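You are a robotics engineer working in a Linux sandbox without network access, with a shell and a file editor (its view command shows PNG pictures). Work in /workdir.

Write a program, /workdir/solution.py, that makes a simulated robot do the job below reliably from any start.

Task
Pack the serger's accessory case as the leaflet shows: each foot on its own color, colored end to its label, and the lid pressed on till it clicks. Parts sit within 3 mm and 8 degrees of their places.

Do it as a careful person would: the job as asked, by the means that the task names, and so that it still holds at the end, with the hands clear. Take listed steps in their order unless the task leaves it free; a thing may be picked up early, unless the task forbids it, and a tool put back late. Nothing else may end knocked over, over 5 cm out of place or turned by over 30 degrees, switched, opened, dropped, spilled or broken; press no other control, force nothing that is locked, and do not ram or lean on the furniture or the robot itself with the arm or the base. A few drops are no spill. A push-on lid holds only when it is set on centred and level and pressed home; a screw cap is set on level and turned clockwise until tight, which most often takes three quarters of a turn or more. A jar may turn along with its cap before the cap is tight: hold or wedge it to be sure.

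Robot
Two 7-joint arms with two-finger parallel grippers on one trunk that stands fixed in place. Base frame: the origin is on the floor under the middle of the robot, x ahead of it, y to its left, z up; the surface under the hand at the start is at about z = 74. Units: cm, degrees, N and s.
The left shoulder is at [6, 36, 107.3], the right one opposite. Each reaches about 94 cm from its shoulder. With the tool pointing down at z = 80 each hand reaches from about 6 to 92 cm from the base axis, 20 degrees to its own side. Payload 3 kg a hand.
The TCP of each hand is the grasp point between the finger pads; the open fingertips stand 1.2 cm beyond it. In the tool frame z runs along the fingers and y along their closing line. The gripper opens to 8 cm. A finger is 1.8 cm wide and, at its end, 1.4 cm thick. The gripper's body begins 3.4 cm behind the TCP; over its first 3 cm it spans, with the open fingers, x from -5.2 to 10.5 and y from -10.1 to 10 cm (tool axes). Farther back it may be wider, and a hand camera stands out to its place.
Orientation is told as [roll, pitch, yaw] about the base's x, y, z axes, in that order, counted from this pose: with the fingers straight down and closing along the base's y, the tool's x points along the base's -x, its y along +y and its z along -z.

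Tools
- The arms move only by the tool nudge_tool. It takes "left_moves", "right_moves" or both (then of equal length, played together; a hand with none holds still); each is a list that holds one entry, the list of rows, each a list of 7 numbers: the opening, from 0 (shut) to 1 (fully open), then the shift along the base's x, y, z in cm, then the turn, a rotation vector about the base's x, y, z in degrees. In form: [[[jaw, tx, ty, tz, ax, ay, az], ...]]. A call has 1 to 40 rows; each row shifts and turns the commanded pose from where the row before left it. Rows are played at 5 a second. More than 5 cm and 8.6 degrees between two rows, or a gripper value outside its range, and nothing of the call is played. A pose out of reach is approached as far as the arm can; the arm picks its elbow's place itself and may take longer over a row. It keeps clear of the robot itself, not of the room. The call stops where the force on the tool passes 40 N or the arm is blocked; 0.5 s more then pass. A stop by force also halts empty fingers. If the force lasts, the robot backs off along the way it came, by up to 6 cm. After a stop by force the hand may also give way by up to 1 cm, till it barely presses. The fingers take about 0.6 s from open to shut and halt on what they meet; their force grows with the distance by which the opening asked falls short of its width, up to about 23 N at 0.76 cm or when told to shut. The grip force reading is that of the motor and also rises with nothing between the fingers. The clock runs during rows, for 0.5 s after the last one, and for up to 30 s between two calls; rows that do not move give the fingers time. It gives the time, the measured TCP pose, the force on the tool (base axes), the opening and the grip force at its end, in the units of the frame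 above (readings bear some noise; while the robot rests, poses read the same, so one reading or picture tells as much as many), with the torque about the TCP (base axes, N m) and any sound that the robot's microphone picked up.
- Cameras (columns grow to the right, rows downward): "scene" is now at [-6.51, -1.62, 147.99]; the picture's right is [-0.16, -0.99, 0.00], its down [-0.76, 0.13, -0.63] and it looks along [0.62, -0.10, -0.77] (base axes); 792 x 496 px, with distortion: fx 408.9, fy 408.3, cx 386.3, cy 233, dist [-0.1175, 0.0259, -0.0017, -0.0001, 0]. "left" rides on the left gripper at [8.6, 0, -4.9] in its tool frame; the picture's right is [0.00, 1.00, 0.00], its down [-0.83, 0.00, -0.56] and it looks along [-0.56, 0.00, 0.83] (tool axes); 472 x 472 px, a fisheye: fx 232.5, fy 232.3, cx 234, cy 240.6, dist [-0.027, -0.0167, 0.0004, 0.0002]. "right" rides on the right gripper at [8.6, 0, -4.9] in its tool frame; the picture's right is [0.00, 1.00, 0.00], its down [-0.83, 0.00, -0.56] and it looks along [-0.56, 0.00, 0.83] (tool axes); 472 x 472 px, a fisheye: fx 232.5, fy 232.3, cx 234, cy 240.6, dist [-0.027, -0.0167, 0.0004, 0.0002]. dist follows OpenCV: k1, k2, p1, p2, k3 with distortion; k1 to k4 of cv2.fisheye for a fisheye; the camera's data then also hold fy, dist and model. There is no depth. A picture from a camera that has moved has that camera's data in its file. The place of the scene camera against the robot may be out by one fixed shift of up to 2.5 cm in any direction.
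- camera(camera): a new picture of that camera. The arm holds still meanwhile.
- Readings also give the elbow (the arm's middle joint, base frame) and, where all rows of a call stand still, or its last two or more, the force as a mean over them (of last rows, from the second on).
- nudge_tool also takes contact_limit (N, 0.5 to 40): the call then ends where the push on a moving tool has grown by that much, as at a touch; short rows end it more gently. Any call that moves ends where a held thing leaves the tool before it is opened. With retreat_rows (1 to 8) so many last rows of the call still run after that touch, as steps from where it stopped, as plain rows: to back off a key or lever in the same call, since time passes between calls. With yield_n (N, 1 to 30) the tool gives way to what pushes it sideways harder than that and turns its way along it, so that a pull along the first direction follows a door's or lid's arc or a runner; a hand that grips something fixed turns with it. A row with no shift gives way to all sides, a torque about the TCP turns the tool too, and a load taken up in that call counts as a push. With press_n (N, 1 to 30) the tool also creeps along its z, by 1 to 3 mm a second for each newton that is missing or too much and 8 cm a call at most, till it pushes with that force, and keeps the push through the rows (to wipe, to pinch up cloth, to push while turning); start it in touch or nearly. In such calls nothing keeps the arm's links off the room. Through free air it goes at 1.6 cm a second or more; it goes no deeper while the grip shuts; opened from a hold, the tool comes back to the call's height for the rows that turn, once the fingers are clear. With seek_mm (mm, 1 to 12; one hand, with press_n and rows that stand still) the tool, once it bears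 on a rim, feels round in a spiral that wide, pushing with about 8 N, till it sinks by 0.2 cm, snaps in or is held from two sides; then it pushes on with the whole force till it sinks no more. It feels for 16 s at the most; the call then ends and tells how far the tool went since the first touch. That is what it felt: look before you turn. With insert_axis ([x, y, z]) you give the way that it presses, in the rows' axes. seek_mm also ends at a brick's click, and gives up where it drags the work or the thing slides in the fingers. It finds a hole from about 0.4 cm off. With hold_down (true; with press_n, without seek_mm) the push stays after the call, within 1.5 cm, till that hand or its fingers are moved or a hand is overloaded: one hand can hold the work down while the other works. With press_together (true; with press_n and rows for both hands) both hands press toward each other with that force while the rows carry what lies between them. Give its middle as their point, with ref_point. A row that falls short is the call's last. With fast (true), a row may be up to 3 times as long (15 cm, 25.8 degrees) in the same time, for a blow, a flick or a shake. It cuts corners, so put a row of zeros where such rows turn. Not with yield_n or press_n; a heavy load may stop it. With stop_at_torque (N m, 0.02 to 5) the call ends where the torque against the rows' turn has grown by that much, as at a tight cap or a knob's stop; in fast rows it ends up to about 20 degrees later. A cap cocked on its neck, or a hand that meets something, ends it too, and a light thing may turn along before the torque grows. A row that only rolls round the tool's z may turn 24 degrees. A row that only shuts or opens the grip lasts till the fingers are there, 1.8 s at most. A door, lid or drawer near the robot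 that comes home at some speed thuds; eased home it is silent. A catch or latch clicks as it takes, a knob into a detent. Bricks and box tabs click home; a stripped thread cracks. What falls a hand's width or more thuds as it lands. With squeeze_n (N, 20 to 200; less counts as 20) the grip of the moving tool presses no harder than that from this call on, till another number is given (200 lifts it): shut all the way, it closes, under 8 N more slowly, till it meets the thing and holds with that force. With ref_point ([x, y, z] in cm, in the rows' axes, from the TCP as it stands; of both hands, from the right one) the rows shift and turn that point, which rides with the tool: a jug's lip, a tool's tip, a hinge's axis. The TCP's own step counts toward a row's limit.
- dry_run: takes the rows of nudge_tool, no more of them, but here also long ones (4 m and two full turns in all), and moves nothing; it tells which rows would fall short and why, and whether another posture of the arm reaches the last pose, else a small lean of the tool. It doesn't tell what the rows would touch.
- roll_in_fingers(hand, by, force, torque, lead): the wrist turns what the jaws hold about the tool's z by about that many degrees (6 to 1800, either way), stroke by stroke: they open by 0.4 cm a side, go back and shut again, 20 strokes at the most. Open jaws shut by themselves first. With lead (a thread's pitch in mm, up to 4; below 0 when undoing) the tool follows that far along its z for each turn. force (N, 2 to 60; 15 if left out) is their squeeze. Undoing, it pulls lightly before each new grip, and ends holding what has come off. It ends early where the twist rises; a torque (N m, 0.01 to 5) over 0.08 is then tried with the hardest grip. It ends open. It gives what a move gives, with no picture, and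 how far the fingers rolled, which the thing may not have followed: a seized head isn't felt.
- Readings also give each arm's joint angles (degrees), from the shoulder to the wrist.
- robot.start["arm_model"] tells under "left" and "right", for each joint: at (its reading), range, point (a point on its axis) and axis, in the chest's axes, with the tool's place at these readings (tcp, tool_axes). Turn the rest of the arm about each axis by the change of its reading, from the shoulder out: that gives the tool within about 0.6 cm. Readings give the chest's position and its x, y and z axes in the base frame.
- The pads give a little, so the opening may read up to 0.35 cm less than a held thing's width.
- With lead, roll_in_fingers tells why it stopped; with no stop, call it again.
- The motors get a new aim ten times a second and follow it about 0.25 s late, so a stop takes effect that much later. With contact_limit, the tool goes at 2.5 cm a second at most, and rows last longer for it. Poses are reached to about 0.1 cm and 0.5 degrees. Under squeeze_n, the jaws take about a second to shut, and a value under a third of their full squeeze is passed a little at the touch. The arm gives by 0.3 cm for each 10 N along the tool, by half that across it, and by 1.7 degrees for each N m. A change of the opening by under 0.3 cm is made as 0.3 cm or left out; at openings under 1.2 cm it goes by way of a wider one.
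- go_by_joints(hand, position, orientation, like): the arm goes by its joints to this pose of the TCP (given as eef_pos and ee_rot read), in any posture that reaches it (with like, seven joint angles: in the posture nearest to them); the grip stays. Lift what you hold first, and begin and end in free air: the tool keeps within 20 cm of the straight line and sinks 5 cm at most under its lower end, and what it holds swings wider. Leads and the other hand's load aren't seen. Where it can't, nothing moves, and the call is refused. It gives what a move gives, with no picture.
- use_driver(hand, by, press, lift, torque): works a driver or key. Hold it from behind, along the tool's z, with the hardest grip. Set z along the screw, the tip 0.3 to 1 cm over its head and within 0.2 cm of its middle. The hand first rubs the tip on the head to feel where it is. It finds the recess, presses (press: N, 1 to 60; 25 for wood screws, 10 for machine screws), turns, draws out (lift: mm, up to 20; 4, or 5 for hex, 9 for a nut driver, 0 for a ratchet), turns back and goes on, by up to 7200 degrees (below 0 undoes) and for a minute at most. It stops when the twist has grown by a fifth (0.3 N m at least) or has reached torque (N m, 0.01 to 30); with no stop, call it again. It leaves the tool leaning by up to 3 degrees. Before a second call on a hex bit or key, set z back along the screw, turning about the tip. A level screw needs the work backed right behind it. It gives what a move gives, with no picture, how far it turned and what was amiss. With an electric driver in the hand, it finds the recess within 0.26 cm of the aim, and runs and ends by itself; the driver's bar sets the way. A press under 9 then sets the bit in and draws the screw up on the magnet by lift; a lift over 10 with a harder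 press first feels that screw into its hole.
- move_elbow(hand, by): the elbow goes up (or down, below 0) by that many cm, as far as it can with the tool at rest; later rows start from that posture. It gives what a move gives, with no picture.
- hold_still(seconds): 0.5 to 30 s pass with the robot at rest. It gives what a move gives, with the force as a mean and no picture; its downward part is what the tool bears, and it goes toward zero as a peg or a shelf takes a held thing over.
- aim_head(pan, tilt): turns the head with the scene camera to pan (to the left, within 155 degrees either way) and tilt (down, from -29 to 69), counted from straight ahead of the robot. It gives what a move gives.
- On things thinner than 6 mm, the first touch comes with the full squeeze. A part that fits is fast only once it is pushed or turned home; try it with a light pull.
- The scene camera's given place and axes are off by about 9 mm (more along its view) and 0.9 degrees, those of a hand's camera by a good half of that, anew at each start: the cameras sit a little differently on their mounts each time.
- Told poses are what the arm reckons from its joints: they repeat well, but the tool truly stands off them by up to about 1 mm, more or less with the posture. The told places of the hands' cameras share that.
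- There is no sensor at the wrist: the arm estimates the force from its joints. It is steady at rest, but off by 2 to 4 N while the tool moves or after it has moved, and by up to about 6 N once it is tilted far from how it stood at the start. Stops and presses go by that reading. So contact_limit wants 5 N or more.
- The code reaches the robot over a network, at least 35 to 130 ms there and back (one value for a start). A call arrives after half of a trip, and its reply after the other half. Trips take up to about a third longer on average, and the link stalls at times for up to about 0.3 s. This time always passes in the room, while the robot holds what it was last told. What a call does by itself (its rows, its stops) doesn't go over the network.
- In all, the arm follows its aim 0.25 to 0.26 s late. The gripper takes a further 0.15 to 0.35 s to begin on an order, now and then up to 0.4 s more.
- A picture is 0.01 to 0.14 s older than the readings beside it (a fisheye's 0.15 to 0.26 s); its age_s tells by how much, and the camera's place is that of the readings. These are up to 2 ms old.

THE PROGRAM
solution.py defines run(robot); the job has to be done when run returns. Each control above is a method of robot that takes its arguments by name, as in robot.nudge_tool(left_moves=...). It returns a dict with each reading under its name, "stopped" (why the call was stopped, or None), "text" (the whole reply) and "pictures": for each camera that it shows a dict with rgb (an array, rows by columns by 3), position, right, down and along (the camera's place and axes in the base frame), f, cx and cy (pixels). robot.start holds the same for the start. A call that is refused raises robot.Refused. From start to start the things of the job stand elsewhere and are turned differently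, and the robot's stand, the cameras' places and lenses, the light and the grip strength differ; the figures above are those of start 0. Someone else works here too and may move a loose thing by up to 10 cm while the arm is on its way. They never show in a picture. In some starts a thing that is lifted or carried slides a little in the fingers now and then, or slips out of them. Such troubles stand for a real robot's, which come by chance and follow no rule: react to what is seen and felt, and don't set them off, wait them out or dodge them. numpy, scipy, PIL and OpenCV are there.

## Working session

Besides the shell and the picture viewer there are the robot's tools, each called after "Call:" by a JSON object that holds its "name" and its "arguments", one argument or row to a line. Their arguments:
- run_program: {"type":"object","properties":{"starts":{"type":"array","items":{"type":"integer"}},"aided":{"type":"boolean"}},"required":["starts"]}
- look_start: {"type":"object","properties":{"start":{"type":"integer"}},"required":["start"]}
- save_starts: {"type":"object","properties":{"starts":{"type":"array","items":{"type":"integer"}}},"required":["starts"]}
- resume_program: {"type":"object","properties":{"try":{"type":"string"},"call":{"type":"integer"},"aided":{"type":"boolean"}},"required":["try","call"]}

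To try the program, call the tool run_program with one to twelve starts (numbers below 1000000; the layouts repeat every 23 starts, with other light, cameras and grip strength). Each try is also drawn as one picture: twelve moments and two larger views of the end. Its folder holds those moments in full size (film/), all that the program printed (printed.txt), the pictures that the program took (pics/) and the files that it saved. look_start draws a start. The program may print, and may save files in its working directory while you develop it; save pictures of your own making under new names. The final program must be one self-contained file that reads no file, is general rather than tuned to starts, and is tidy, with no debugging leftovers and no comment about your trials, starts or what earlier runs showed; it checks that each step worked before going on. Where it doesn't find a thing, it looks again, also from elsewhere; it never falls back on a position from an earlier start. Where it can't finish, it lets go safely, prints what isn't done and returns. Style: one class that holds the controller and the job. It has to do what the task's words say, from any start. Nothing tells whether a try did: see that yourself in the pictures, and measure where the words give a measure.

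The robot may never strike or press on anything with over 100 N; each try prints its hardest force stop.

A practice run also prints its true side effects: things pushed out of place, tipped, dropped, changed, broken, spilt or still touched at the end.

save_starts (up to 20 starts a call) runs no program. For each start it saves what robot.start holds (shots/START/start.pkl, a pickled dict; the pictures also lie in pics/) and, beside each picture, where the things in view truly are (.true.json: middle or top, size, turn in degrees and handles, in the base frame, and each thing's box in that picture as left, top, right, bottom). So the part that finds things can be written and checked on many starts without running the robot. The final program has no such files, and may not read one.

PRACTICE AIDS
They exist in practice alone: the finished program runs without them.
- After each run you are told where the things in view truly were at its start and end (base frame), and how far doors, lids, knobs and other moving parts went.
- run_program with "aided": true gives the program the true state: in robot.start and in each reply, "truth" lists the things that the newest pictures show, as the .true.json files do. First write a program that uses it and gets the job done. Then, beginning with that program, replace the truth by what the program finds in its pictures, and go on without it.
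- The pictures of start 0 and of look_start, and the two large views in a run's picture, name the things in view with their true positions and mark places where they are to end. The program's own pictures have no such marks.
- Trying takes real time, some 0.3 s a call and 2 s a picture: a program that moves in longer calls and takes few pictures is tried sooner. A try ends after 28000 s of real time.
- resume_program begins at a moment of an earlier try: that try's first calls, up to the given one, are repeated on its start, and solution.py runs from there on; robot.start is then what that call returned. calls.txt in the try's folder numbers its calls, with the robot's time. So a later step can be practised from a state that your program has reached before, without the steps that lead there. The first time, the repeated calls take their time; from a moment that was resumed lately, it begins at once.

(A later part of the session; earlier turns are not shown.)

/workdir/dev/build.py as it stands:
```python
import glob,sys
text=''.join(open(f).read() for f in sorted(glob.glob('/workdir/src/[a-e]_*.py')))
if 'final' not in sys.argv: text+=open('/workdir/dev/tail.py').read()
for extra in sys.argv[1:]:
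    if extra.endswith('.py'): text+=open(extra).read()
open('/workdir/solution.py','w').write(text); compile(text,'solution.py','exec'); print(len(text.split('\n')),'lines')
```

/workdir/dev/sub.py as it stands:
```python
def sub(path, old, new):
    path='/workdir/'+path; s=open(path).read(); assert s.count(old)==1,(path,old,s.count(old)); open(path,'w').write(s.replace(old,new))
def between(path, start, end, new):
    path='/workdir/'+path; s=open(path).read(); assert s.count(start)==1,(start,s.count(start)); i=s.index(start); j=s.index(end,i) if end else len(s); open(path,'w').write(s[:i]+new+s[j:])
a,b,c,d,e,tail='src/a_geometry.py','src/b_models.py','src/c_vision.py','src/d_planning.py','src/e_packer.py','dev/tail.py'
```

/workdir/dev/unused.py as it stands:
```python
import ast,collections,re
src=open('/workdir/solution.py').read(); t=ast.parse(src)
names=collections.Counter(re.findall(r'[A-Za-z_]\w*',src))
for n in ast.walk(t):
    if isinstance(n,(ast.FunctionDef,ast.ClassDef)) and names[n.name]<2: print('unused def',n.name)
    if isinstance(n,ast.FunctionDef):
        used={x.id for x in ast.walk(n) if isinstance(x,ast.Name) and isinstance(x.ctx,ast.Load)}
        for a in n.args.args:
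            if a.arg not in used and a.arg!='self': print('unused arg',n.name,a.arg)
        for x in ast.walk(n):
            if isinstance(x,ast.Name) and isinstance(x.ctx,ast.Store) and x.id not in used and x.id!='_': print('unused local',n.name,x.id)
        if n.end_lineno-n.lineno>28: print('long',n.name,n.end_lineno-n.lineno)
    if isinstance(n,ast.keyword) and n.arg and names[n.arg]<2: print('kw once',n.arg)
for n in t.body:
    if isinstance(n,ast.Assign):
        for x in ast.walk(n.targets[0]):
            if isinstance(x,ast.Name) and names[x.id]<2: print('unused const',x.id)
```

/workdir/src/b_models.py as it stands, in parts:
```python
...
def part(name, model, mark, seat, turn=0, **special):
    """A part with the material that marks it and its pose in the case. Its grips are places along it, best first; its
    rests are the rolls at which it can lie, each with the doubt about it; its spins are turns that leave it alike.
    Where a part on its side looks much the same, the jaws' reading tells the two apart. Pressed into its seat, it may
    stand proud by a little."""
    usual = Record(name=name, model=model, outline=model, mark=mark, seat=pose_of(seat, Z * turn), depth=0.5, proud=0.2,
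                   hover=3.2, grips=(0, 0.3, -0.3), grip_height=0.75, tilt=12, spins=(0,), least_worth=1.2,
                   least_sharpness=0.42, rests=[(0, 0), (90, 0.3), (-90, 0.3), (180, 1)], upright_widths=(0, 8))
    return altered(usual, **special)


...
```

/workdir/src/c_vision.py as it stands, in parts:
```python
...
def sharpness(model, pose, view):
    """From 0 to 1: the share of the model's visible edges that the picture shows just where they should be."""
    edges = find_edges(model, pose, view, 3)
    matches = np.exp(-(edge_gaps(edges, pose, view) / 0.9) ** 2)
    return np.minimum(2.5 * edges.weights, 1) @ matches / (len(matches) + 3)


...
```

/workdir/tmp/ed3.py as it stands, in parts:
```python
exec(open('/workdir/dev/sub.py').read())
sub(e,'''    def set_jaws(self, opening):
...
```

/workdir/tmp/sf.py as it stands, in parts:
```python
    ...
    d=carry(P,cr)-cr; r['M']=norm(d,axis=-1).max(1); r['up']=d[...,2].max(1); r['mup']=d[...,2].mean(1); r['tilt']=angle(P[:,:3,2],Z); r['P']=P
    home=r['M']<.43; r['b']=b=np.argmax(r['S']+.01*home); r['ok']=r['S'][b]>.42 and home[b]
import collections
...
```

Call:
{"name": "resume_program", "arguments": {
  "try": "035_start1000",
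  "call": 330
}}

```text
start 1000: the program ran to its end; ended at 591 s after 1 calls; force stops 0; side effects: none; picture: runs/044_start1000/film.png
truly, at the start (base frame, cm): accessory case middle [61.0, -4.0, 75.9], turned -90.0 degrees; blind hem foot middle [58.7, 20.0, 75.6], turned 167.0 degrees; elastic foot middle [68.2, 16.1, 75.6], turned 28.0 degrees; piping foot middle [66.0, 24.6, 75.6], turned 82.0 degrees; beading foot middle [77.6, 21.8, 75.7], turned -57.0 degrees; ruffle foot middle [53.3, 28.8, 75.7], turned -136.0 degrees; cording foot middle [77.3, 33.0, 75.7], turned 152.0 degrees; oil bottle middle [43.0, 27.2, 74.8], turned -122.0 degrees; needle case middle [75.7, 6.0, 75.6], turned -95.0 degrees; thimble middle [80.2, 13.3, 76.0], turned 159.0 degrees; looper brush middle [78.6, -12.5, 75.6], turned 125.0 degrees; needle inserter middle [58.4, 40.7, 74.7], turned -9.0 degrees; accessory case lid middle [58.0, -32.1, 77.7], turned 108.0 degrees; accessory board middle [66.2, -4.0, 74.4], turned -90.0 degrees
truly, at the end (base frame, cm): accessory case middle [61.0, -4.0, 75.9], turned -90.0 degrees; blind hem foot middle [58.0, 5.4, 77.1], turned -90.0 degrees; elastic foot middle [58.1, 1.7, 77.1], turned -89.0 degrees; piping foot middle [58.1, -2.2, 77.1], turned -90.0 degrees; beading foot middle [77.6, 21.8, 75.7], turned -57.0 degrees; ruffle foot middle [53.3, 28.8, 75.7], turned -136.0 degrees; cording foot middle [64.0, 27.9, 75.7], turned -91.0 degrees; oil bottle middle [43.0, 27.2, 74.8], turned -122.0 degrees; needle case middle [75.7, 6.0, 75.6], turned -95.0 degrees; thimble middle [80.2, 13.3, 76.0], turned 159.0 degrees; looper brush middle [78.6, -12.5, 75.6], turned 125.0 degrees; needle inserter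 middle [58.4, 40.7, 74.7], turned -9.0 degrees; accessory case lid middle [58.0, -32.1, 77.7], turned 108.0 degrees; accessory board middle [66.2, -4.0, 74.4], turned -90.0 degrees; teal t-shirt middle [64.7, -57.1, 76.8], its own corners (two of the hem, then the upper outer ends) [[58.4, -55.3, 74.2], [61.3, -64.0, 74.2], [64.3, -66.7, 74.1], [60.3, -48.9, 74.1]], the middle of its top edge [74.7, -59.2, 74.2], 20% lying open
head pan, tilt: [-4.8, 49.5]
```

Call:
{"name": "resume_program", "arguments": {
  "try": "035_start1000",
  "call": 353
}}

```text
start 1000: the program ran to its end; ended at 629 s after 1 calls; force stops 0; side effects: none; picture: runs/045_start1000/film.png
truly, at the start (base frame, cm): accessory case middle [61.0, -4.0, 75.9], turned -90.0 degrees; blind hem foot middle [58.7, 20.0, 75.6], turned 167.0 degrees; elastic foot middle [68.2, 16.1, 75.6], turned 28.0 degrees; piping foot middle [66.0, 24.6, 75.6], turned 82.0 degrees; beading foot middle [77.6, 21.8, 75.7], turned -57.0 degrees; ruffle foot middle [53.3, 28.8, 75.7], turned -136.0 degrees; cording foot middle [77.3, 33.0, 75.7], turned 152.0 degrees; oil bottle middle [43.0, 27.2, 74.8], turned -122.0 degrees; needle case middle [75.7, 6.0, 75.6], turned -95.0 degrees; thimble middle [80.2, 13.3, 76.0], turned 159.0 degrees; looper brush middle [78.6, -12.5, 75.6], turned 125.0 degrees; needle inserter middle [58.4, 40.7, 74.7], turned -9.0 degrees; accessory case lid middle [58.0, -32.1, 77.7], turned 108.0 degrees; accessory board middle [66.2, -4.0, 74.4], turned -90.0 degrees
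truly, at the end (base frame, cm): accessory case middle [61.0, -4.0, 75.9], turned -90.0 degrees; blind hem foot middle [58.0, 5.4, 77.1], turned -90.0 degrees; elastic foot middle [58.1, 1.7, 77.1], turned -89.0 degrees; piping foot middle [58.1, -2.2, 77.1], turned -90.0 degrees; beading foot middle [77.6, 21.8, 75.7], turned -57.0 degrees; ruffle foot middle [53.3, 28.8, 75.7], turned -136.0 degrees; cording foot middle [64.0, 27.9, 75.7], turned -91.0 degrees; oil bottle middle [43.0, 27.2, 74.8], turned -122.0 degrees; needle case middle [75.7, 6.0, 75.6], turned -95.0 degrees; thimble middle [80.2, 13.3, 76.0], turned 159.0 degrees; looper brush middle [78.6, -12.5, 75.6], turned 125.0 degrees; needle inserter middle [58.4, 40.7, 74.7], turned -9.0 degrees; accessory case lid middle [58.0, -32.1, 77.7], turned 108.0 degrees; accessory board middle [66.2, -4.0, 74.4], turned -90.0 degrees; teal t-shirt middle [64.7, -57.1, 76.8], its own corners (two of the hem, then the upper outer ends) [[58.4, -55.3, 74.2], [61.3, -64.0, 74.2], [64.3, -66.7, 74.1], [60.3, -48.9, 74.1]], the middle of its top edge [74.7, -59.2, 74.2], 20% lying open; accessory case leaflet middle [94.2, -8.7, 87.3], turned -89.0 degrees
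head pan, tilt: [-4.8, 49.5]
```

Call:
{"name": "resume_program", "arguments": {
  "try": "035_start1000",
  "call": 367
}}

```text
start 1000: the program ran to its end; ended at 654 s after 1 calls; force stops 0; side effects: none; picture: runs/046_start1000/film.png
truly, at the start (base frame, cm): accessory case middle [61.0, -4.0, 75.9], turned -90.0 degrees; blind hem foot middle [58.7, 20.0, 75.6], turned 167.0 degrees; elastic foot middle [68.2, 16.1, 75.6], turned 28.0 degrees; piping foot middle [66.0, 24.6, 75.6], turned 82.0 degrees; beading foot middle [77.6, 21.8, 75.7], turned -57.0 degrees; ruffle foot middle [53.3, 28.8, 75.7], turned -136.0 degrees; cording foot middle [77.3, 33.0, 75.7], turned 152.0 degrees; oil bottle middle [43.0, 27.2, 74.8], turned -122.0 degrees; needle case middle [75.7, 6.0, 75.6], turned -95.0 degrees; thimble middle [80.2, 13.3, 76.0], turned 159.0 degrees; looper brush middle [78.6, -12.5, 75.6], turned 125.0 degrees; needle inserter middle [58.4, 40.7, 74.7], turned -9.0 degrees; accessory case lid middle [58.0, -32.1, 77.7], turned 108.0 degrees; accessory board middle [66.2, -4.0, 74.4], turned -90.0 degrees
truly, at the end (base frame, cm): accessory case middle [61.0, -4.0, 75.9], turned -90.0 degrees; blind hem foot middle [58.0, 5.4, 77.1], turned -90.0 degrees; elastic foot middle [58.1, 1.7, 77.1], turned -89.0 degrees; piping foot middle [58.1, -2.2, 77.1], turned -90.0 degrees; beading foot middle [77.6, 21.8, 75.7], turned -57.0 degrees; ruffle foot middle [53.3, 28.8, 75.7], turned -136.0 degrees; cording foot middle [64.0, 27.9, 75.7], turned -91.0 degrees; oil bottle middle [43.0, 27.2, 74.8], turned -122.0 degrees; needle case middle [75.7, 6.0, 75.6], turned -95.0 degrees; thimble middle [80.2,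 13.3, 76.0], turned 159.0 degrees; looper brush middle [78.6, -12.5, 75.6], turned 125.0 degrees; needle inserter middle [58.4, 40.7, 74.7], turned -9.0 degrees; accessory case lid middle [58.0, -32.1, 77.7], turned 108.0 degrees; accessory case leaflet middle [94.2, -8.7, 87.3], turned -89.0 degrees; accessory board middle [66.2, -4.0, 74.4], turned -90.0 degrees
head pan, tilt: [-4.8, 49.5]
```

```bash
cd /workdir; cat > solution.py <<'E'
def run(robot):
    def show(r):
        print(r['stopped'], [l for l in r['text'].split('\n') if l.startswith(('right_', 'stop', 'time'))])
    show(robot.start)
    show(robot.nudge_tool(right_moves=[[[0, 0, 0, 0, 0, 0, 0]]]))
E
```

```text
(no output)
```

Call:
{"name": "resume_program", "arguments": {
  "try": "035_start1000",
  "call": 369
}}

```text
start 1000: the program ran to its end; ended at 659 s after 1 calls; force stops 0; side effects: ac brush is still touched; picture: runs/047_start1000/film.png
truly, at the start (base frame, cm): accessory case middle [61.0, -4.0, 75.9], turned -90.0 degrees; blind hem foot middle [58.7, 20.0, 75.6], turned 167.0 degrees; elastic foot middle [68.2, 16.1, 75.6], turned 28.0 degrees; piping foot middle [66.0, 24.6, 75.6], turned 82.0 degrees; beading foot middle [77.6, 21.8, 75.7], turned -57.0 degrees; ruffle foot middle [53.3, 28.8, 75.7], turned -136.0 degrees; cording foot middle [77.3, 33.0, 75.7], turned 152.0 degrees; oil bottle middle [43.0, 27.2, 74.8], turned -122.0 degrees; needle case middle [75.7, 6.0, 75.6], turned -95.0 degrees; thimble middle [80.2, 13.3, 76.0], turned 159.0 degrees; looper brush middle [78.6, -12.5, 75.6], turned 125.0 degrees; needle inserter middle [58.4, 40.7, 74.7], turned -9.0 degrees; accessory case lid middle [58.0, -32.1, 77.7], turned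 108.0 degrees; accessory board middle [66.2, -4.0, 74.4], turned -90.0 degrees
truly, at the end (base frame, cm): accessory case middle [61.0, -4.0, 75.9], turned -90.0 degrees; blind hem foot middle [58.0, 5.4, 77.1], turned -90.0 degrees; elastic foot middle [58.1, 1.7, 77.1], turned -89.0 degrees; piping foot middle [58.1, -2.2, 77.1], turned -90.0 degrees; beading foot middle [77.6, 21.8, 75.7], turned -57.0 degrees; ruffle foot middle [53.3, 28.8, 75.7], turned -136.0 degrees; cording foot middle [64.0, 27.9, 75.7], turned -91.0 degrees; oil bottle middle [43.0, 27.2, 74.8], turned -122.0 degrees; needle case middle [75.7, 6.0, 75.6], turned -95.0 degrees; thimble middle [80.2, 13.3, 76.0], turned 159.0 degrees; looper brush middle [78.6, -12.5, 75.6], turned 124.0 degrees; needle inserter middle [58.4, 40.7, 74.7], turned -9.0 degrees; accessory case lid middle [58.0, -32.1, 77.7], turned 108.0 degrees; accessory board middle [66.2, -4.0, 74.4], turned -90.0 degrees; accessory case leaflet middle [94.2, -8.7, 87.3], turned -89.0 degrees
None ['time: 657.5', 'right_eef_pos: [78.12, -11.77, 76.95]', 'right_ee_rot: [0.0, -19.9, -55.6]', 'right_wrist_force: [0.9, -1.1, 0.4]', 'right_mean force: [0.97, -1.07, 0.39]', 'right_torque: [0.11, 0.07, 0.09]', 'right_grip_width: 3.56', 'right_gripper_force: 0.0', 'right_joint angles: [32.3, 61.7, -15.2, 71.0, -8.8, 45.2, 87.1]', 'right_elbow: [33.9, -20.9, 115.2]']
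None ['time: 658.6', 'right_eef_pos: [78.12, -11.77, 76.96]', 'right_ee_rot: [0.0, -19.9, -55.6]', 'right_wrist_force: [1.4, -1.0, 0.6]', 'right_mean force: [1.08, -1.11, 0.34]', 'right_torque: [0.09, 0.1, 0.08]', 'right_grip_width: 1.12', 'right_gripper_force: 27.8', 'right_joint angles: [32.4, 61.7, -15.2, 71.0, -8.9, 45.2, 87.1]', 'right_elbow: [33.9, -20.9, 115.2]']
```

```bash
cd /workdir; sed -n 150,163p runs/034_start110/trace.txt | cut -c1-150; grep -h "passed its limit" runs/0{19,2,3}*/trace.txt | wc -l; for f in runs/0{19,21,23,30,34,36}*/trace.txt; do grep -H -A1 "passed its limit" $f | cut -c1-130; done | head -60; cat > solution.py <<'E'
import numpy as np
def run(robot):
    rng=np.random.default_rng(0); a=np.radians(-55.6); side=np.array([-np.sin(a),np.cos(a)])
    for name,options,stages in (('plain',{},[0]),('staged',{},[1.7/8,0]),('squeeze',{'squeeze_n':100},[0])):
        stops=[]; times=[]; sign=1
        for i in range(120):
            if i%2==0: s=side*rng.uniform(0.0,0.25)*rng.choice((-1,1))
            else: s=-s
            r=robot.nudge_tool(right_moves=[[[3.56/8,0,0,0,0,0,0]]]); t=[r['stopped']]
            r=robot.nudge_tool(right_moves=[[[3.56/8,*s,0,0,0,0]]]); t0=r['time']
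            for w in stages:
                r=robot.nudge_tool(right_moves=[[[w,0,0,0,0,0,0]]],**options); t.append(r['stopped'])
            times.append(r['time']-t0)
            if any(t): stops.append((i,[x and x[:90] for x in t]))
        print(name,len(stops),stops[:3],np.mean(times).round(2),r['right_grip_width'],r['right_gripper_force'],r['right_eef_pos'],r['text'].split('\n')[-1])
E
```

```text
 315   570s l choose_plan direct ax1 skew 0 pitch -0 roll 0 open 4.7/2.3 str 50.2 tw -46 -> [68. 13.] pitch 0 tw -25 (0.1s)
 319   576s l sight oil bottle at [64.1 36.  74.9] err [0.01 0.19 0.06] dyaw -0.7 tilt 0.0/0 (1.9s)
 320   576s l choose_plan direct ax1 skew 0 pitch -0 roll 0 open 4.7/2.3 str 50.3 tw -46 -> [68. 13.] pitch -0 tw -25 (0.1s)
 322   582s l sight oil bottle at [64.1 36.  74.9] err [0.01 0.19 0.06] dyaw -0.7 tilt 0.0/0 (2.5s)
 323   582s l choose_plan direct ax1 skew 0 pitch -0 roll 0 open 4.7/2.3 str 50.3 tw -46 -> [68. 13.] pitch -0 tw -25 (0.1s)
      shut 2.35
 327   592s l pick width 2.35/2.30 (0.0s)
 329   596s l measure_load held change [ 0.01  0.04  0.01  0.    0.   -0.  ] err [0.07 0.11 0.04] dyaw -1.2 tilt 0.1/0; goal [-0.11 -0.09  0.01 -0.12]
 331   600s l press to 0.20: z 0.21 F -1.2 (0.0s)
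 332   602s l press to -0.35: z 0.14 F 10.4 (0.0s)
 333   604s l press to 0.09: z 0.14 F 2.7 (0.0s)
      ! 334 stopped in row 1 (left hand): the force on the tool passed its limit at 40 N (the rea None []
 339   612s l check_seat oil bottle True err [0.03 0.2  0.05] dyaw -0.2 tilt 0.0/0 distinct True off  (0.2s)
-- needle inserter failures 0
2
runs/034_start110/trace.txt:      ! 334 stopped in row 1 (left hand): the force on the tool passed its limit at 40 N (the rea None
runs/034_start110/trace.txt- 339   612s l check_seat oil bottle True err [0.03 0.2  0.05] dyaw -0.2 tilt 0.0/0 distinct True off  
runs/034_start91/trace.txt:      ! 93 stopped in row 5 (left hand): the force on the tool passed its limit at 40 N (the rea None [
runs/034_start91/trace.txt-  93   192s l press to -0.03: z 0.02 F 0.2 (0.0s)
```

Call:
{"name": "resume_program", "arguments": {
  "try": "035_start1000",
  "call": 369
}}

```text
start 1000: the program ran to its end; ended at 1945 s after 1200 calls; force stops 0; side effects: ac brush is still touched; picture: runs/048_start1000/film.png
truly, at the start (base frame, cm): accessory case middle [61.0, -4.0, 75.9], turned -90.0 degrees; blind hem foot middle [58.7, 20.0, 75.6], turned 167.0 degrees; elastic foot middle [68.2, 16.1, 75.6], turned 28.0 degrees; piping foot middle [66.0, 24.6, 75.6], turned 82.0 degrees; beading foot middle [77.6, 21.8, 75.7], turned -57.0 degrees; ruffle foot middle [53.3, 28.8, 75.7], turned -136.0 degrees; cording foot middle [77.3, 33.0, 75.7], turned 152.0 degrees; oil bottle middle [43.0, 27.2, 74.8], turned -122.0 degrees; needle case middle [75.7, 6.0, 75.6], turned -95.0 degrees; thimble middle [80.2, 13.3, 76.0], turned 159.0 degrees; looper brush middle [78.6, -12.5, 75.6], turned 125.0 degrees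; needle inserter middle [58.4, 40.7, 74.7], turned -9.0 degrees; accessory case lid middle [58.0, -32.1, 77.7], turned 108.0 degrees; accessory board middle [66.2, -4.0, 74.4], turned -90.0 degrees
truly, at the end (base frame, cm): accessory case middle [61.0, -4.0, 75.9], turned -90.0 degrees; blind hem foot middle [58.0, 5.4, 77.1], turned -90.0 degrees; elastic foot middle [58.1, 1.7, 77.1], turned -89.0 degrees; piping foot middle [58.1, -2.2, 77.1], turned -90.0 degrees; beading foot middle [77.6, 21.8, 75.7], turned -57.0 degrees; ruffle foot middle [53.3, 28.8, 75.7], turned -136.0 degrees; cording foot middle [64.0, 27.9, 75.7], turned -91.0 degrees; oil bottle middle [43.0, 27.2, 74.8], turned -122.0 degrees; needle case middle [75.7, 6.0, 75.6], turned -95.0 degrees; thimble middle [80.2, 13.3, 76.0], turned 159.0 degrees; looper brush middle [78.9, -12.9, 75.6], turned 125.0 degrees; needle inserter middle [58.4, 40.7, 74.7], turned -9.0 degrees; accessory case lid middle [58.0, -32.1, 77.7], turned 108.0 degrees; accessory board middle [66.2, -4.0, 74.4], turned -90.0 degrees; accessory case leaflet middle [94.2, -8.7, 87.3], turned -89.0 degrees
plain 0 [] 1.25 1.12 28.0 [78.14, -11.76, 77.01] head pan, tilt: [-4.8, 49.5]
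staged 2 [(9, [None, 'stopped in row 1 (right hand): the held thing left the tool; the commanded pose is now the', None]), (101, [None, 'stopped in row 1 (right hand): the held thing left the tool; the commanded pose is now the', None])] 2.34 1.12 28.1 [78.13, -11.72, 76.97] head pan, tilt: [-4.8, 49.5]
squeeze 0 [] 1.24 1.12 28.0 [78.09, -11.68, 77.02] head pan, tilt: [-4.8, 49.5]
```

```bash
cd /workdir; sed -i "s/r\['ok'\]=r\['S'\]\[b\]>.42 and home\[b\]/r['ok']=r['S'][b]>th.least_sharpness and home[b]/" tmp/sf.py; export OMP_NUM_THREADS=1; python3 tmp/sf.py | grep -v "^    S\|^close\|^inspect" | cut -c1-330 | head -18; python3 - <<'E'
exec(open('/workdir/tmp/sf.py').read().split("import collections")[0])
for r in R:
    if r['n']=='oil bottle' and r['lab']=='bad':
        b=r['b']; print(r['run'],r['call'],r['w'],r['err'][3],'S %.2f M %.2f tilt %.0f'%(r['S'][b],r['M'][b],r['tilt'][b]),'best home %.2f'%max([0,*r['S'][r['M']<.43]]))
E
python3 tmp/lean.py 019_start16 034_start108 036_start1005 019_start12 021_start46 030_start81 && grep -v "true   0 search   . result   0" tmp/lean.txt
```

```text
Counter({('inspect', 'good', True): 602, ('put_in', 'good', True): 483, ('check_seat', 'good', True): 61, ('check_seat', 'bad', False): 29, ('look_at_seat', 'good', True): 17, ('look_at_seat', 'bad', False): 9, ('inspect', 'good', False): 8, ('put_in', 'bad', False): 5, ('put_in', 'good', False): 5, ('inspect', 'bad', True): 4, 
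false accepts
017_start4 390 check_seat needle case [ 0.09 -0.05  0.08 90.  ] S 0.67 M 0.18 up 0.17 mup 0.08 tilt 5.9
017_start4 480 check_seat needle case [ 0.09  0.05  0.08 90.  ] S 0.64 M 0.21 up 0.17 mup 0.09 tilt 4.0
017_start9 923 check_seat thimble [ 0.15  0.13  0.   79.  ] S 0.47 M 0.17 up 0.11 mup 0.07 tilt 2.9
019_start17 584 put_in looper brush [0.22 0.05 0.17 2.  ] S 0.59 M 0.37 up 0.32 mup 0.24 tilt 1.2
019_start17 588 inspect looper brush [0.22 0.05 0.17 2.  ] S 0.64 M 0.35 up 0.29 mup 0.17 tilt 6.0
021_start52 404 inspect looper brush [0.13 0.06 0.17 2.  ] S 0.60 M 0.32 up 0.31 mup 0.17 tilt 8.7
021_start56 395 put_in looper brush [0.12 0.05 0.17 2.  ] S 0.63 M 0.34 up 0.30 mup 0.18 tilt 2.1
021_start56 399 inspect looper brush [0.12 0.05 0.17 2.  ] S 0.61 M 0.30 up 0.27 mup 0.19 tilt 3.5
034_start91 465 put_in looper brush [0.11 0.05 0.17 2.  ] S 0.51 M 0.19 up 0.18 mup 0.15 tilt 0.9
034_start91 471 inspect looper brush [0.11 0.05 0.17 2.  ] S 0.58 M 0.42 up 0.41 mup 0.26 tilt 2.2
bad, rejected, smallest M
021_start52 400 put_in looper brush [0.13 0.06 0.17 2.  ] S 0.60 M 0.44 up 0.44 mup 0.26 tilt 9.4 best home 0.59
034_start78 596 look_at_seat looper brush [ 0.43 -0.04  0.27  2.  ] S 0.57 M 0.48 up 0.23 mup 0.20 tilt 0.8 best home 0.41
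017_start4 732 check_seat looper brush [0.42 0.05 0.27 2.  ] S 0.67 M 0.52 up 0.37 mup 0.24 tilt 1.9 best home 0.00
017_start22 188 check_seat ruffle foot [0.27 0.   0.33 7.  ] S 0.43 M 0.52 up 0.43 mup 0.24 tilt 4.6 best home 0.30
017_start1 97 check_seat piping foot [0.19 0.07 0.3  7.  ] S 0.54 M 0.55 up 0.49 mup 0.26 tilt 6.1 best home 0.52
017_start7 646 check_seat 7.0 S 0.59 M 0.89 tilt 8 best home 0.36
019_start16 362 put_in 16.0 S 0.69 M 0.70 tilt 17 best home 0.40
019_start16 366 look_at_seat 16.0 S 0.66 M 0.69 tilt 17 best home 0.00
034_start108 501 put_in 17.0 S 0.69 M 0.77 tilt 18 best home 0.40
034_start108 505 look_at_seat 17.0 S 0.62 M 0.72 tilt 18 best home 0.00
034_start78 392 look_at_seat 90.0 S 0.36 M 0.71 tilt 5 best home 0.32
034_start78 400 look_at_seat 90.0 S 0.37 M 0.91 tilt 12 best home 0.00
036_start1005 359 put_in 17.0 S 0.72 M 0.71 tilt 18 best home 0.47
036_start1005 433 inspect 17.0 S 0.57 M 0.76 tilt 19 best home 0.36
036_start1005 437 look_at_seat 17.0 S 0.62 M 0.77 tilt 19 best home 0.44
036_start1005 445 look_at_seat 17.0 S 0.50 M 0.74 tilt 17 best home 0.39
036_start1005 449 look_at_seat 17.0 S 0.57 M 0.74 tilt 18 best home 0.35
40
01912 63 piping foot     true   0 search   6 result   6
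01912 73 piping foot     true   0 search   4 result   4
01912 83 piping foot     true   0 search   9 result   9
01912 93 piping foot     true   0 search   5 result   5
01912 139 elastic foot    true   0 search  14 result   0
01912 220 ruffle foot     true  14 search  18 result  18
01912 262 beading foot    true   0 search  10 result   0
01912 651 looper brush    true   0 search  10 result   0
01912 687 looper brush    true   0 search  10 result   0
01912 699 looper brush    true   0 search  10 result   0
01916 63 piping foot     true  18 search   8 result   8
01916 105 elastic foot    true   0 search   7 result   7
01916 148 blind hem foot  true  14 search   9 result   9
01916 339 oil bottle      true  30 search  24 result  24
02146 92 elastic foot    true   0 search  14 result   0
02146 360 needle inserter true  13 search   9 result   9
03081 67 piping foot     true   0 search   6 result   6
03081 79 piping foot     true   0 search   2 result   2
03081 91 piping foot     true   0 search   5 result   5
03081 103 piping foot     true   0 search   3 result   3
03081 115 piping foot     true   0 search   5 result   5
03081 127 piping foot     true   0 search   4 result   4
03081 139 piping foot     true   0 search   5 result   5
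03081 188 elastic foot    true   0 search  15 result   0
034108 67 piping foot     true  18 search  10 result  10
034108 110 elastic foot    true   0 search   8 result   8
034108 159 blind hem foot  true  14 search  15 result  15
034108 478 oil bottle      true  29 search  24 result  24
034108 510 oil bottle      true  17 search   2 result   0
0361005 67 piping foot     true  18 search  10 result  10
0361005 110 elastic foot    true   0 search   6 result   6
0361005 153 blind hem foot  true  14 search   8 result   8
0361005 339 oil bottle      true  30 search  24 result  24
```

```bash
cd /workdir && python3 dev/build.py
```

```text
1744 lines
```

Call:
{"name": "run_program", "arguments": {
  "starts": [1005,39,62,85,119,127],
  "aided": true
}}

```text
start 1005: the program ran to its end; ended at 843 s after 470 calls; force stops 0; side effects: none; picture: runs/049_start1005/film.png
truly, at the start (base frame, cm): accessory case middle [61.6, -9.1, 75.9], turned -80.0 degrees; blind hem foot middle [82.5, 10.9, 75.2], turned -69.0 degrees; elastic foot middle [56.1, 27.2, 75.6], turned 27.0 degrees; piping foot middle [82.5, 17.9, 75.2], turned 154.0 degrees; beading foot middle [47.9, 30.5, 74.8], turned 29.0 degrees; ruffle foot middle [41.9, 22.9, 74.8], turned -63.0 degrees; cording foot middle [70.2, 16.4, 75.7], turned -96.0 degrees; oil bottle middle [71.6, 29.6, 75.2], turned 177.0 degrees; needle case middle [75.6, 0.4, 75.6], turned -95.0 degrees; thimble middle [62.2, 15.0, 76.0], turned 137.0 degrees; looper brush middle [78.7, -11.7, 75.6], turned -92.0 degrees; needle inserter middle [65.8, 22.6, 75.6], turned -130.0 degrees; accessory case lid middle [66.2, -36.2, 77.7], turned 0.0 degrees; accessory board middle [66.1, -9.7, 74.4],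 turned -90.0 degrees
truly, at the end (base frame, cm): accessory case middle [61.6, -9.1, 75.9], turned -80.0 degrees; blind hem foot middle [57.0, -0.2, 77.1], turned -81.0 degrees; elastic foot middle [57.8, -4.0, 77.1], turned -81.0 degrees; piping foot middle [58.4, -7.7, 77.1], turned -81.0 degrees; beading foot middle [59.0, -11.5, 77.2], turned -80.0 degrees; ruffle foot middle [59.6, -15.2, 77.2], turned -80.0 degrees; cording foot middle [60.2, -18.9, 77.2], turned -80.0 degrees; oil bottle middle [62.2, -1.7, 77.2], turned -81.0 degrees; needle case middle [63.8, -10.6, 77.1], turned -81.0 degrees; thimble middle [64.8, -17.1, 77.5], turned -69.0 degrees; looper brush middle [65.9, -2.5, 77.1], turned -80.0 degrees; needle inserter middle [67.9, -14.1, 77.1], turned -81.0 degrees; accessory case lid middle [61.6, -9.1, 78.9], turned 99.0 degrees; teal t-shirt middle [64.7, -62.1, 76.8], its own corners (two of the hem, then the upper outer ends) [[58.4, -60.3, 74.2], [61.3, -69.0, 74.2], [64.3, -71.7, 74.1], [60.3, -53.9, 74.1]], the middle of its top edge [74.7, -64.2, 74.2], 20% lying open
The case is packed and shut.
END time 843 calls 470 pictures 116 cpu 162 mem 338 troubles 0

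start 39: the program ran to its end; ended at 892 s after 486 calls; force stops 0; side effects: none; picture: runs/049_start39/film.png
truly, at the start (base frame, cm): accessory case middle [61.6, -9.1, 75.9], turned -80.0 degrees; blind hem foot middle [82.5, 10.9, 75.2], turned -69.0 degrees; elastic foot middle [56.1, 27.2, 75.6], turned 27.0 degrees; piping foot middle [82.5, 17.9, 75.2], turned 154.0 degrees; beading foot middle [47.9, 30.5, 74.8], turned 29.0 degrees; ruffle foot middle [41.9, 22.9, 74.8], turned -63.0 degrees; cording foot middle [70.2, 16.4, 75.7], turned -96.0 degrees; oil bottle middle [71.6, 29.6, 75.2], turned 177.0 degrees; needle case middle [75.6, 0.4, 75.6], turned -95.0 degrees; thimble middle [62.2, 15.0, 76.0], turned 137.0 degrees; looper brush middle [78.7, -11.7, 75.6], turned -92.0 degrees; needle inserter middle [65.8, 22.6, 75.6], turned -130.0 degrees; accessory case lid middle [66.2, -36.2, 77.7], turned 0.0 degrees; accessory board middle [66.1, -9.7, 74.4], turned -90.0 degrees
truly, at the end (base frame, cm): accessory case middle [61.7, -9.1, 75.9], turned -80.0 degrees; blind hem foot middle [57.1, -0.3, 77.1], turned -81.0 degrees; elastic foot middle [57.8, -4.0, 77.1], turned -80.0 degrees; piping foot middle [58.4, -7.7, 77.1], turned -81.0 degrees; beading foot middle [59.0, -11.5, 77.2], turned -81.0 degrees; ruffle foot middle [59.7, -15.3, 77.2], turned -80.0 degrees; cording foot middle [60.2, -19.0, 77.2], turned -80.0 degrees; oil bottle middle [62.3, -1.8, 77.2], turned -80.0 degrees; needle case middle [63.8, -10.5, 77.1], turned -80.0 degrees; thimble middle [64.8, -17.3, 77.5], turned -62.0 degrees; looper brush middle [66.0, -2.6, 77.1], turned -81.0 degrees; needle inserter middle [67.9, -14.1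, 77.1], turned -80.0 degrees; accessory case lid middle [61.7, -9.1, 78.9], turned 100.0 degrees; teal t-shirt middle [64.7, -62.1, 76.8], its own corners (two of the hem, then the upper outer ends) [[58.4, -60.3, 74.2], [61.3, -69.0, 74.2], [64.3, -71.7, 74.1], [60.3, -53.9, 74.1]], the middle of its top edge [74.7, -64.2, 74.2], 20% lying open
The case is packed and shut.
END time 892 calls 486 pictures 118 cpu 162 mem 333 troubles 0

start 62: the program ran to its end; ended at 861 s after 488 calls; force stops 0; side effects: none; picture: runs/049_start62/film.png
truly, at the start (base frame, cm): accessory case middle [61.6, -9.1, 75.9], turned -80.0 degrees; blind hem foot middle [82.5, 10.9, 75.2], turned -69.0 degrees; elastic foot middle [56.1, 27.2, 75.6], turned 27.0 degrees; piping foot middle [82.5, 17.9, 75.2], turned 154.0 degrees; beading foot middle [47.9, 30.5, 74.8], turned 29.0 degrees; ruffle foot middle [41.9, 22.9, 74.8], turned -63.0 degrees; cording foot middle [70.2, 16.4, 75.7], turned -96.0 degrees; oil bottle middle [71.6, 29.6, 75.2], turned 177.0 degrees; needle case middle [75.6, 0.4, 75.6], turned -95.0 degrees; thimble middle [62.2, 15.0, 76.0], turned 137.0 degrees; looper brush middle [78.7, -11.7, 75.6], turned -92.0 degrees; needle inserter middle [65.8, 22.6, 75.6], turned -130.0 degrees; accessory case lid middle [66.2, -36.2, 77.7], turned 0.0 degrees; accessory board middle [66.1, -9.7, 74.4], turned -90.0 degrees
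truly, at the end (base frame, cm): accessory case middle [61.6, -9.0, 75.9], turned -80.0 degrees; blind hem foot middle [57.1, -0.2, 77.1], turned -80.0 degrees; elastic foot middle [57.7, -3.9, 77.1], turned -80.0 degrees; piping foot middle [58.4, -7.7, 77.1], turned -80.0 degrees; beading foot middle [59.0, -11.4, 77.2], turned -81.0 degrees; ruffle foot middle [59.6, -15.1, 77.2], turned -80.0 degrees; cording foot middle [60.2, -18.9, 77.2], turned -80.0 degrees; oil bottle middle [62.2, -1.6, 77.2], turned -81.0 degrees; needle case middle [63.7, -10.5, 77.1], turned -81.0 degrees; thimble middle [64.9, -17.1, 77.5], turned -44.0 degrees; looper brush middle [65.9, -2.5, 77.1], turned -81.0 degrees; needle inserter middle [67.9, -14.1, 77.1], turned -80.0 degrees; accessory case lid middle [61.6, -9.0, 78.9], turned 100.0 degrees; teal t-shirt middle [64.7, -62.1, 76.8], its own corners (two of the hem, then the upper outer ends) [[58.4, -60.3, 74.2], [61.3, -69.0, 74.2], [64.3, -71.7, 74.1], [60.3, -53.9, 74.1]], the middle of its top edge [74.7, -64.2, 74.2], 20% lying open
The case is packed and shut.
END time 861 calls 488 pictures 121 cpu 166 mem 327 troubles 0

start 85: the program ran to its end; ended at 880 s after 499 calls; force stops 1, the hardest at 40 N; side effects: none; picture: runs/049_start85/film.png
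truly, at the start (base frame, cm): accessory case middle [61.6, -9.1, 75.9], turned -80.0 degrees; blind hem foot middle [82.5, 10.9, 75.2], turned -69.0 degrees; elastic foot middle [56.1, 27.2, 75.6], turned 27.0 degrees; piping foot middle [82.5, 17.9, 75.2], turned 154.0 degrees; beading foot middle [47.9, 30.5, 74.8], turned 29.0 degrees; ruffle foot middle [41.9, 22.9, 74.8], turned -63.0 degrees; cording foot middle [70.2, 16.4, 75.7], turned -96.0 degrees; oil bottle middle [71.6, 29.6, 75.2], turned 177.0 degrees; needle case middle [75.6, 0.4, 75.6], turned -95.0 degrees; thimble middle [62.2, 15.0, 76.0], turned 137.0 degrees; looper brush middle [78.7, -11.7, 75.6], turned -92.0 degrees; needle inserter middle [65.8, 22.6, 75.6], turned -130.0 degrees; accessory case lid middle [66.2, -36.2, 77.7], turned 0.0 degrees; accessory board middle [66.1, -9.7, 74.4], turned -90.0 degrees
truly, at the end (base frame, cm): accessory case middle [61.6, -9.1, 75.9], turned -80.0 degrees; blind hem foot middle [57.1, -0.2, 77.1], turned -81.0 degrees; elastic foot middle [57.7, -3.9, 77.1], turned -80.0 degrees; piping foot middle [58.3, -7.7, 77.1], turned -80.0 degrees; beading foot middle [58.9, -11.5, 77.2], turned -80.0 degrees; ruffle foot middle [59.6, -15.2, 77.2], turned -79.0 degrees; cording foot middle [60.2, -19.0, 77.2], turned -80.0 degrees; oil bottle middle [62.2, -1.8, 77.2], turned -80.0 degrees; needle case middle [63.6, -10.6, 77.1], turned -81.0 degrees; thimble middle [64.7, -17.2, 77.5], turned -77.0 degrees; looper brush middle [65.9, -2.6, 77.1], turned -80.0 degrees; needle inserter middle [67.8, -14.2, 77.1], turned -80.0 degrees; accessory case lid middle [61.6, -9.1, 78.9], turned 100.0 degrees; teal t-shirt middle [64.7, -62.1, 76.8],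 its own corners (two of the hem, then the upper outer ends) [[58.4, -60.3, 74.2], [61.3, -69.0, 74.2], [64.3, -71.7, 74.1], [60.3, -53.9, 74.1]], the middle of its top edge [74.7, -64.2, 74.2], 20% lying open
The case is packed and shut.
END time 880 calls 499 pictures 123 cpu 162 mem 324 troubles 0

start 119: the program ran to its end; ended at 975 s after 537 calls; force stops 0; side effects: none; picture: runs/049_start119/film.png
truly, at the start (base frame, cm): accessory case middle [70.9, -9.7, 75.9], turned -91.0 degrees; blind hem foot middle [85.1, 23.7, 75.6], turned -48.0 degrees; elastic foot middle [83.1, 32.5, 74.7], turned 156.0 degrees; piping foot middle [60.3, 28.4, 75.2], turned -159.0 degrees; beading foot middle [92.7, 24.2, 75.3], turned -112.0 degrees; ruffle foot middle [82.4, 14.5, 75.7], turned -152.0 degrees; cording foot middle [74.0, 16.1, 75.7], turned -32.0 degrees; oil bottle middle [58.8, 19.8, 75.2], turned -96.0 degrees; needle case middle [85.7, 0.1, 75.6], turned -96.0 degrees; thimble middle [61.7, 36.2, 75.1], turned 86.0 degrees; looper brush middle [83.9, -19.1, 75.6], turned 83.0 degrees; needle inserter middle [89.5, 12.5, 75.6], turned -131.0 degrees; accessory case lid middle [75.9, -38.8, 77.7], turned 25.0 degrees; accessory board middle [76.1, -9.8, 74.4], turned -91.0 degrees
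truly, at the end (base frame, cm): accessory case middle [70.9, -9.7, 75.9], turned -91.0 degrees; blind hem foot middle [68.0, -0.2, 77.1], turned -91.0 degrees; elastic foot middle [68.0, -3.9, 77.1], turned -91.0 degrees; piping foot middle [67.9, -7.8, 77.1], turned -91.0 degrees; beading foot middle [67.8, -11.5, 77.2], turned -90.0 degrees; ruffle foot middle [67.8, -15.4, 77.2], turned -91.0 degrees; cording foot middle [67.9, -19.1, 77.2], turned -91.0 degrees; oil bottle middle [72.8, -2.6, 77.2], turned -91.0 degrees; needle case middle [72.7, -11.5, 77.1], turned -91.0 degrees; thimble middle [72.6, -18.1, 77.5], turned 58.0 degrees; looper brush middle [76.2, -4.0, 77.1], turned -90.0 degrees; needle inserter middle [76.2, -15.7, 77.1], turned -91.0 degrees; accessory case lid middle [70.9, -9.7, 78.9], turned 89.0 degrees; teal t-shirt middle [74.7, -62.1, 76.8], its own corners (two of the hem, then the upper outer ends) [[68.4, -60.3, 74.2], [71.3, -69.0, 74.2], [74.3, -71.7, 74.1], [70.3, -53.9, 74.1]], the middle of its top edge [84.7, -64.2, 74.2], 20% lying open
The case is packed and shut.
END time 974 calls 537 pictures 124 cpu 170 mem 325 troubles 0

start 127: the program ran to its end; ended at 993 s after 536 calls; force stops 0; side effects: none; picture: runs/049_start127/film.png
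truly, at the start (base frame, cm): accessory case middle [70.3, 3.6, 75.9], turned 88.0 degrees; blind hem foot middle [61.7, 44.2, 74.7], turned -10.0 degrees; elastic foot middle [62.7, 21.4, 75.6], turned 124.0 degrees; piping foot middle [86.0, 38.0, 75.6], turned -13.0 degrees; beading foot middle [58.2, 30.7, 74.8], turned 98.0 degrees; ruffle foot middle [92.9, 35.9, 75.3], turned 46.0 degrees; cording foot middle [71.4, 44.6, 74.8], turned -62.0 degrees; oil bottle middle [73.5, 33.5, 75.7], turned 134.0 degrees; needle case middle [86.6, 10.0, 75.6], turned 27.0 degrees; thimble middle [57.5, 6.7, 75.1], turned -175.0 degrees; looper brush middle [93.1, 22.2, 74.7], turned 82.0 degrees; needle inserter middle [81.9, 31.7, 75.6], turned 87.0 degrees; accessory case lid middle [79.3, -27.9, 77.7], turned 81.0 degrees; accessory board middle [76.2, 1.0, 74.4], turned -90.0 degrees
truly, at the end (base frame, cm): accessory case middle [70.3, 3.6, 75.9], turned 88.0 degrees; blind hem foot middle [72.9, -6.0, 77.1], turned 87.0 degrees; elastic foot middle [73.0, -2.1, 77.1], turned 88.0 degrees; piping foot middle [73.2, 1.6, 77.1], turned 88.0 degrees; beading foot middle [73.4, 5.4, 77.2], turned 88.0 degrees; ruffle foot middle [73.5, 9.2, 77.2], turned 88.0 degrees; cording foot middle [73.6, 13.0, 77.2], turned 87.0 degrees; oil bottle middle [68.3, -3.4, 77.2], turned 87.0 degrees; needle case middle [68.6, 5.5, 77.1], turned -93.0 degrees; thimble middle [68.9, 12.2, 77.5], turned 14.0 degrees; looper brush middle [64.8, -1.9, 77.1], turned 87.0 degrees; needle inserter middle [65.2, 9.9, 77.1], turned 88.0 degrees; accessory case lid middle [70.3, 3.6, 78.9], turned 88.0 degrees; teal t-shirt middle [74.7, -52.1, 76.8], its own corners (two of the hem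, then the upper outer ends) [[68.4, -50.3, 74.2], [71.3, -59.0, 74.2], [74.3, -61.7, 74.1], [70.3, -43.8, 74.1]], the middle of its top edge [84.7, -54.2, 74.2], 20% lying open
The case is packed and shut.
END time 993 calls 536 pictures 129 cpu 230 mem 332 troubles 1 ruffle foot: it slipped from the fingers
```

```bash
cd /workdir && cp -r src tmp/src_049 && grep -n -B7 -A3 "passed its limit" runs/049_start85/trace.txt | cut -c1-170; for s in 1005 39 62 85; do grep -h -A9 "oil bottle failures" runs/049_start$s/trace.txt | grep "sight\|pick" | cut -c1-120 | sed -n '2,3p;5,6p'; done
```

```text
40- 100   204s l sight piping foot at [54.9 15.9 74.9] err [-0.04 -0.07  0.02] dyaw 0.1 tilt 0.0/0 (1.6s)
41- 101   204s l choose_plan direct ax1 skew 0 pitch -0 roll 0 open 4.2/1.8 str 45.1 tw -22 -> [58. -8.] pitch -0 tw -85 (0.2s)
42-      shut 1.75
43- 105   213s l pick width 1.75/1.78 (0.0s)
44- 107   217s l measure_load held change [-0.   -0.02  0.   -0.   -0.   -0.  ] err [ 0.14 -0.02  0.03] dyaw -0.1 tilt 0.3/0; goal [ 0.07  0.07  0.08 -0.09]; case err [0.
45- 109   221s l press to 0.20: z 0.20 F 1.6 (0.0s)
46- 110   223s l press to -0.35: z 0.09 F 8.9 (0.0s)
47:      ! 111 stopped in row 5 (left hand): the force on the tool passed its limit at 40 N (the rea None []
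48- 111   224s l press to 0.04: z 0.08 F 0.2 (0.0s)
49- 117   232s l check_seat piping foot True err [ 0.06 -0.02  0.01] dyaw -0.3 tilt 0.0/0 distinct True off  (0.2s)
50--- elastic foot failures 0
 330   591s l sight oil bottle at [71.7 29.5 74.4] err [-0.06 -0.15  0.04] dyaw 2.1 tilt 20.4/30 (2.6s)
 335   601s l pick width 6.66/6.63 (0.0s)
 348   623s l sight oil bottle at [64.2 36.  74. ] err [-0.03  0.08  0.06] dyaw -0.0 tilt 0.0/0 (2.5s)
 353   633s l pick width 2.34/2.30 (0.0s)
 342   627s l sight oil bottle at [71.6 29.4 74.5] err [ 0.04 -0.18  0.12] dyaw 0.5 tilt 24.0/30 (2.5s)
 347   638s l pick width 6.65/6.63 (0.0s)
 360   661s l sight oil bottle at [64.3 36.  74. ] err [-0.07 -0.06  0.05] dyaw -0.0 tilt 0.0/0 (2.5s)
 365   671s l pick width 2.31/2.30 (0.0s)
 341   606s l sight oil bottle at [71.6 29.4 74.5] err [-0.02 -0.16  0.11] dyaw 0.1 tilt 23.5/30 (2.5s)
 346   617s l pick width 6.65/6.63 (0.0s)
 359   638s l sight oil bottle at [64.2 36.  74. ] err [0.02 0.09 0.06] dyaw 0.0 tilt 0.0/0 (2.4s)
 364   647s l pick width 2.31/2.30 (0.0s)
 359   636s l sight oil bottle at [71.7 29.3 74.6] err [-0.04 -0.07  0.12] dyaw 0.2 tilt 27.5/30 (2.4s)
 364   646s l pick width 6.65/6.63 (0.0s)
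 377   667s l sight oil bottle at [64.2 36.  74. ] err [0.02 0.09 0.06] dyaw 0.1 tilt 0.0/0 (2.5s)
 382   677s l pick width 2.32/2.30 (0.0s)
```

```bash
cd /workdir && python3 - <<'E'
exec(open('/workdir/dev/sub.py').read())
sub(b,'''    stand proud by a little."""''','''    stand proud by a little. It counts as seen above its least worth and, at its seat, above its least sharpness."""''')
E
python3 dev/build.py final && python3 dev/unused.py; awk 'length>120' solution.py | wc -l; python3 -m py_compile solution.py && cp solution.py tmp/final_v2.py && md5sum solution.py; grep -n "open(\|truth\|pickle\|print(" solution.py
```

```text
1617 lines
long grasps 31
long resting_place 30
unused def run
unused def __init__
kw once maxsize
kw once return_inverse
kw once reverse
kw once default
kw once endpoint
kw once orientation
0
ede418ee450bf2a002b6a49fee2e106e  solution.py
1610:            print(f'Not done: {", ".join(missing)} (last trouble: {self.trouble}).')
1612:            print('The case is packed and shut.')
```

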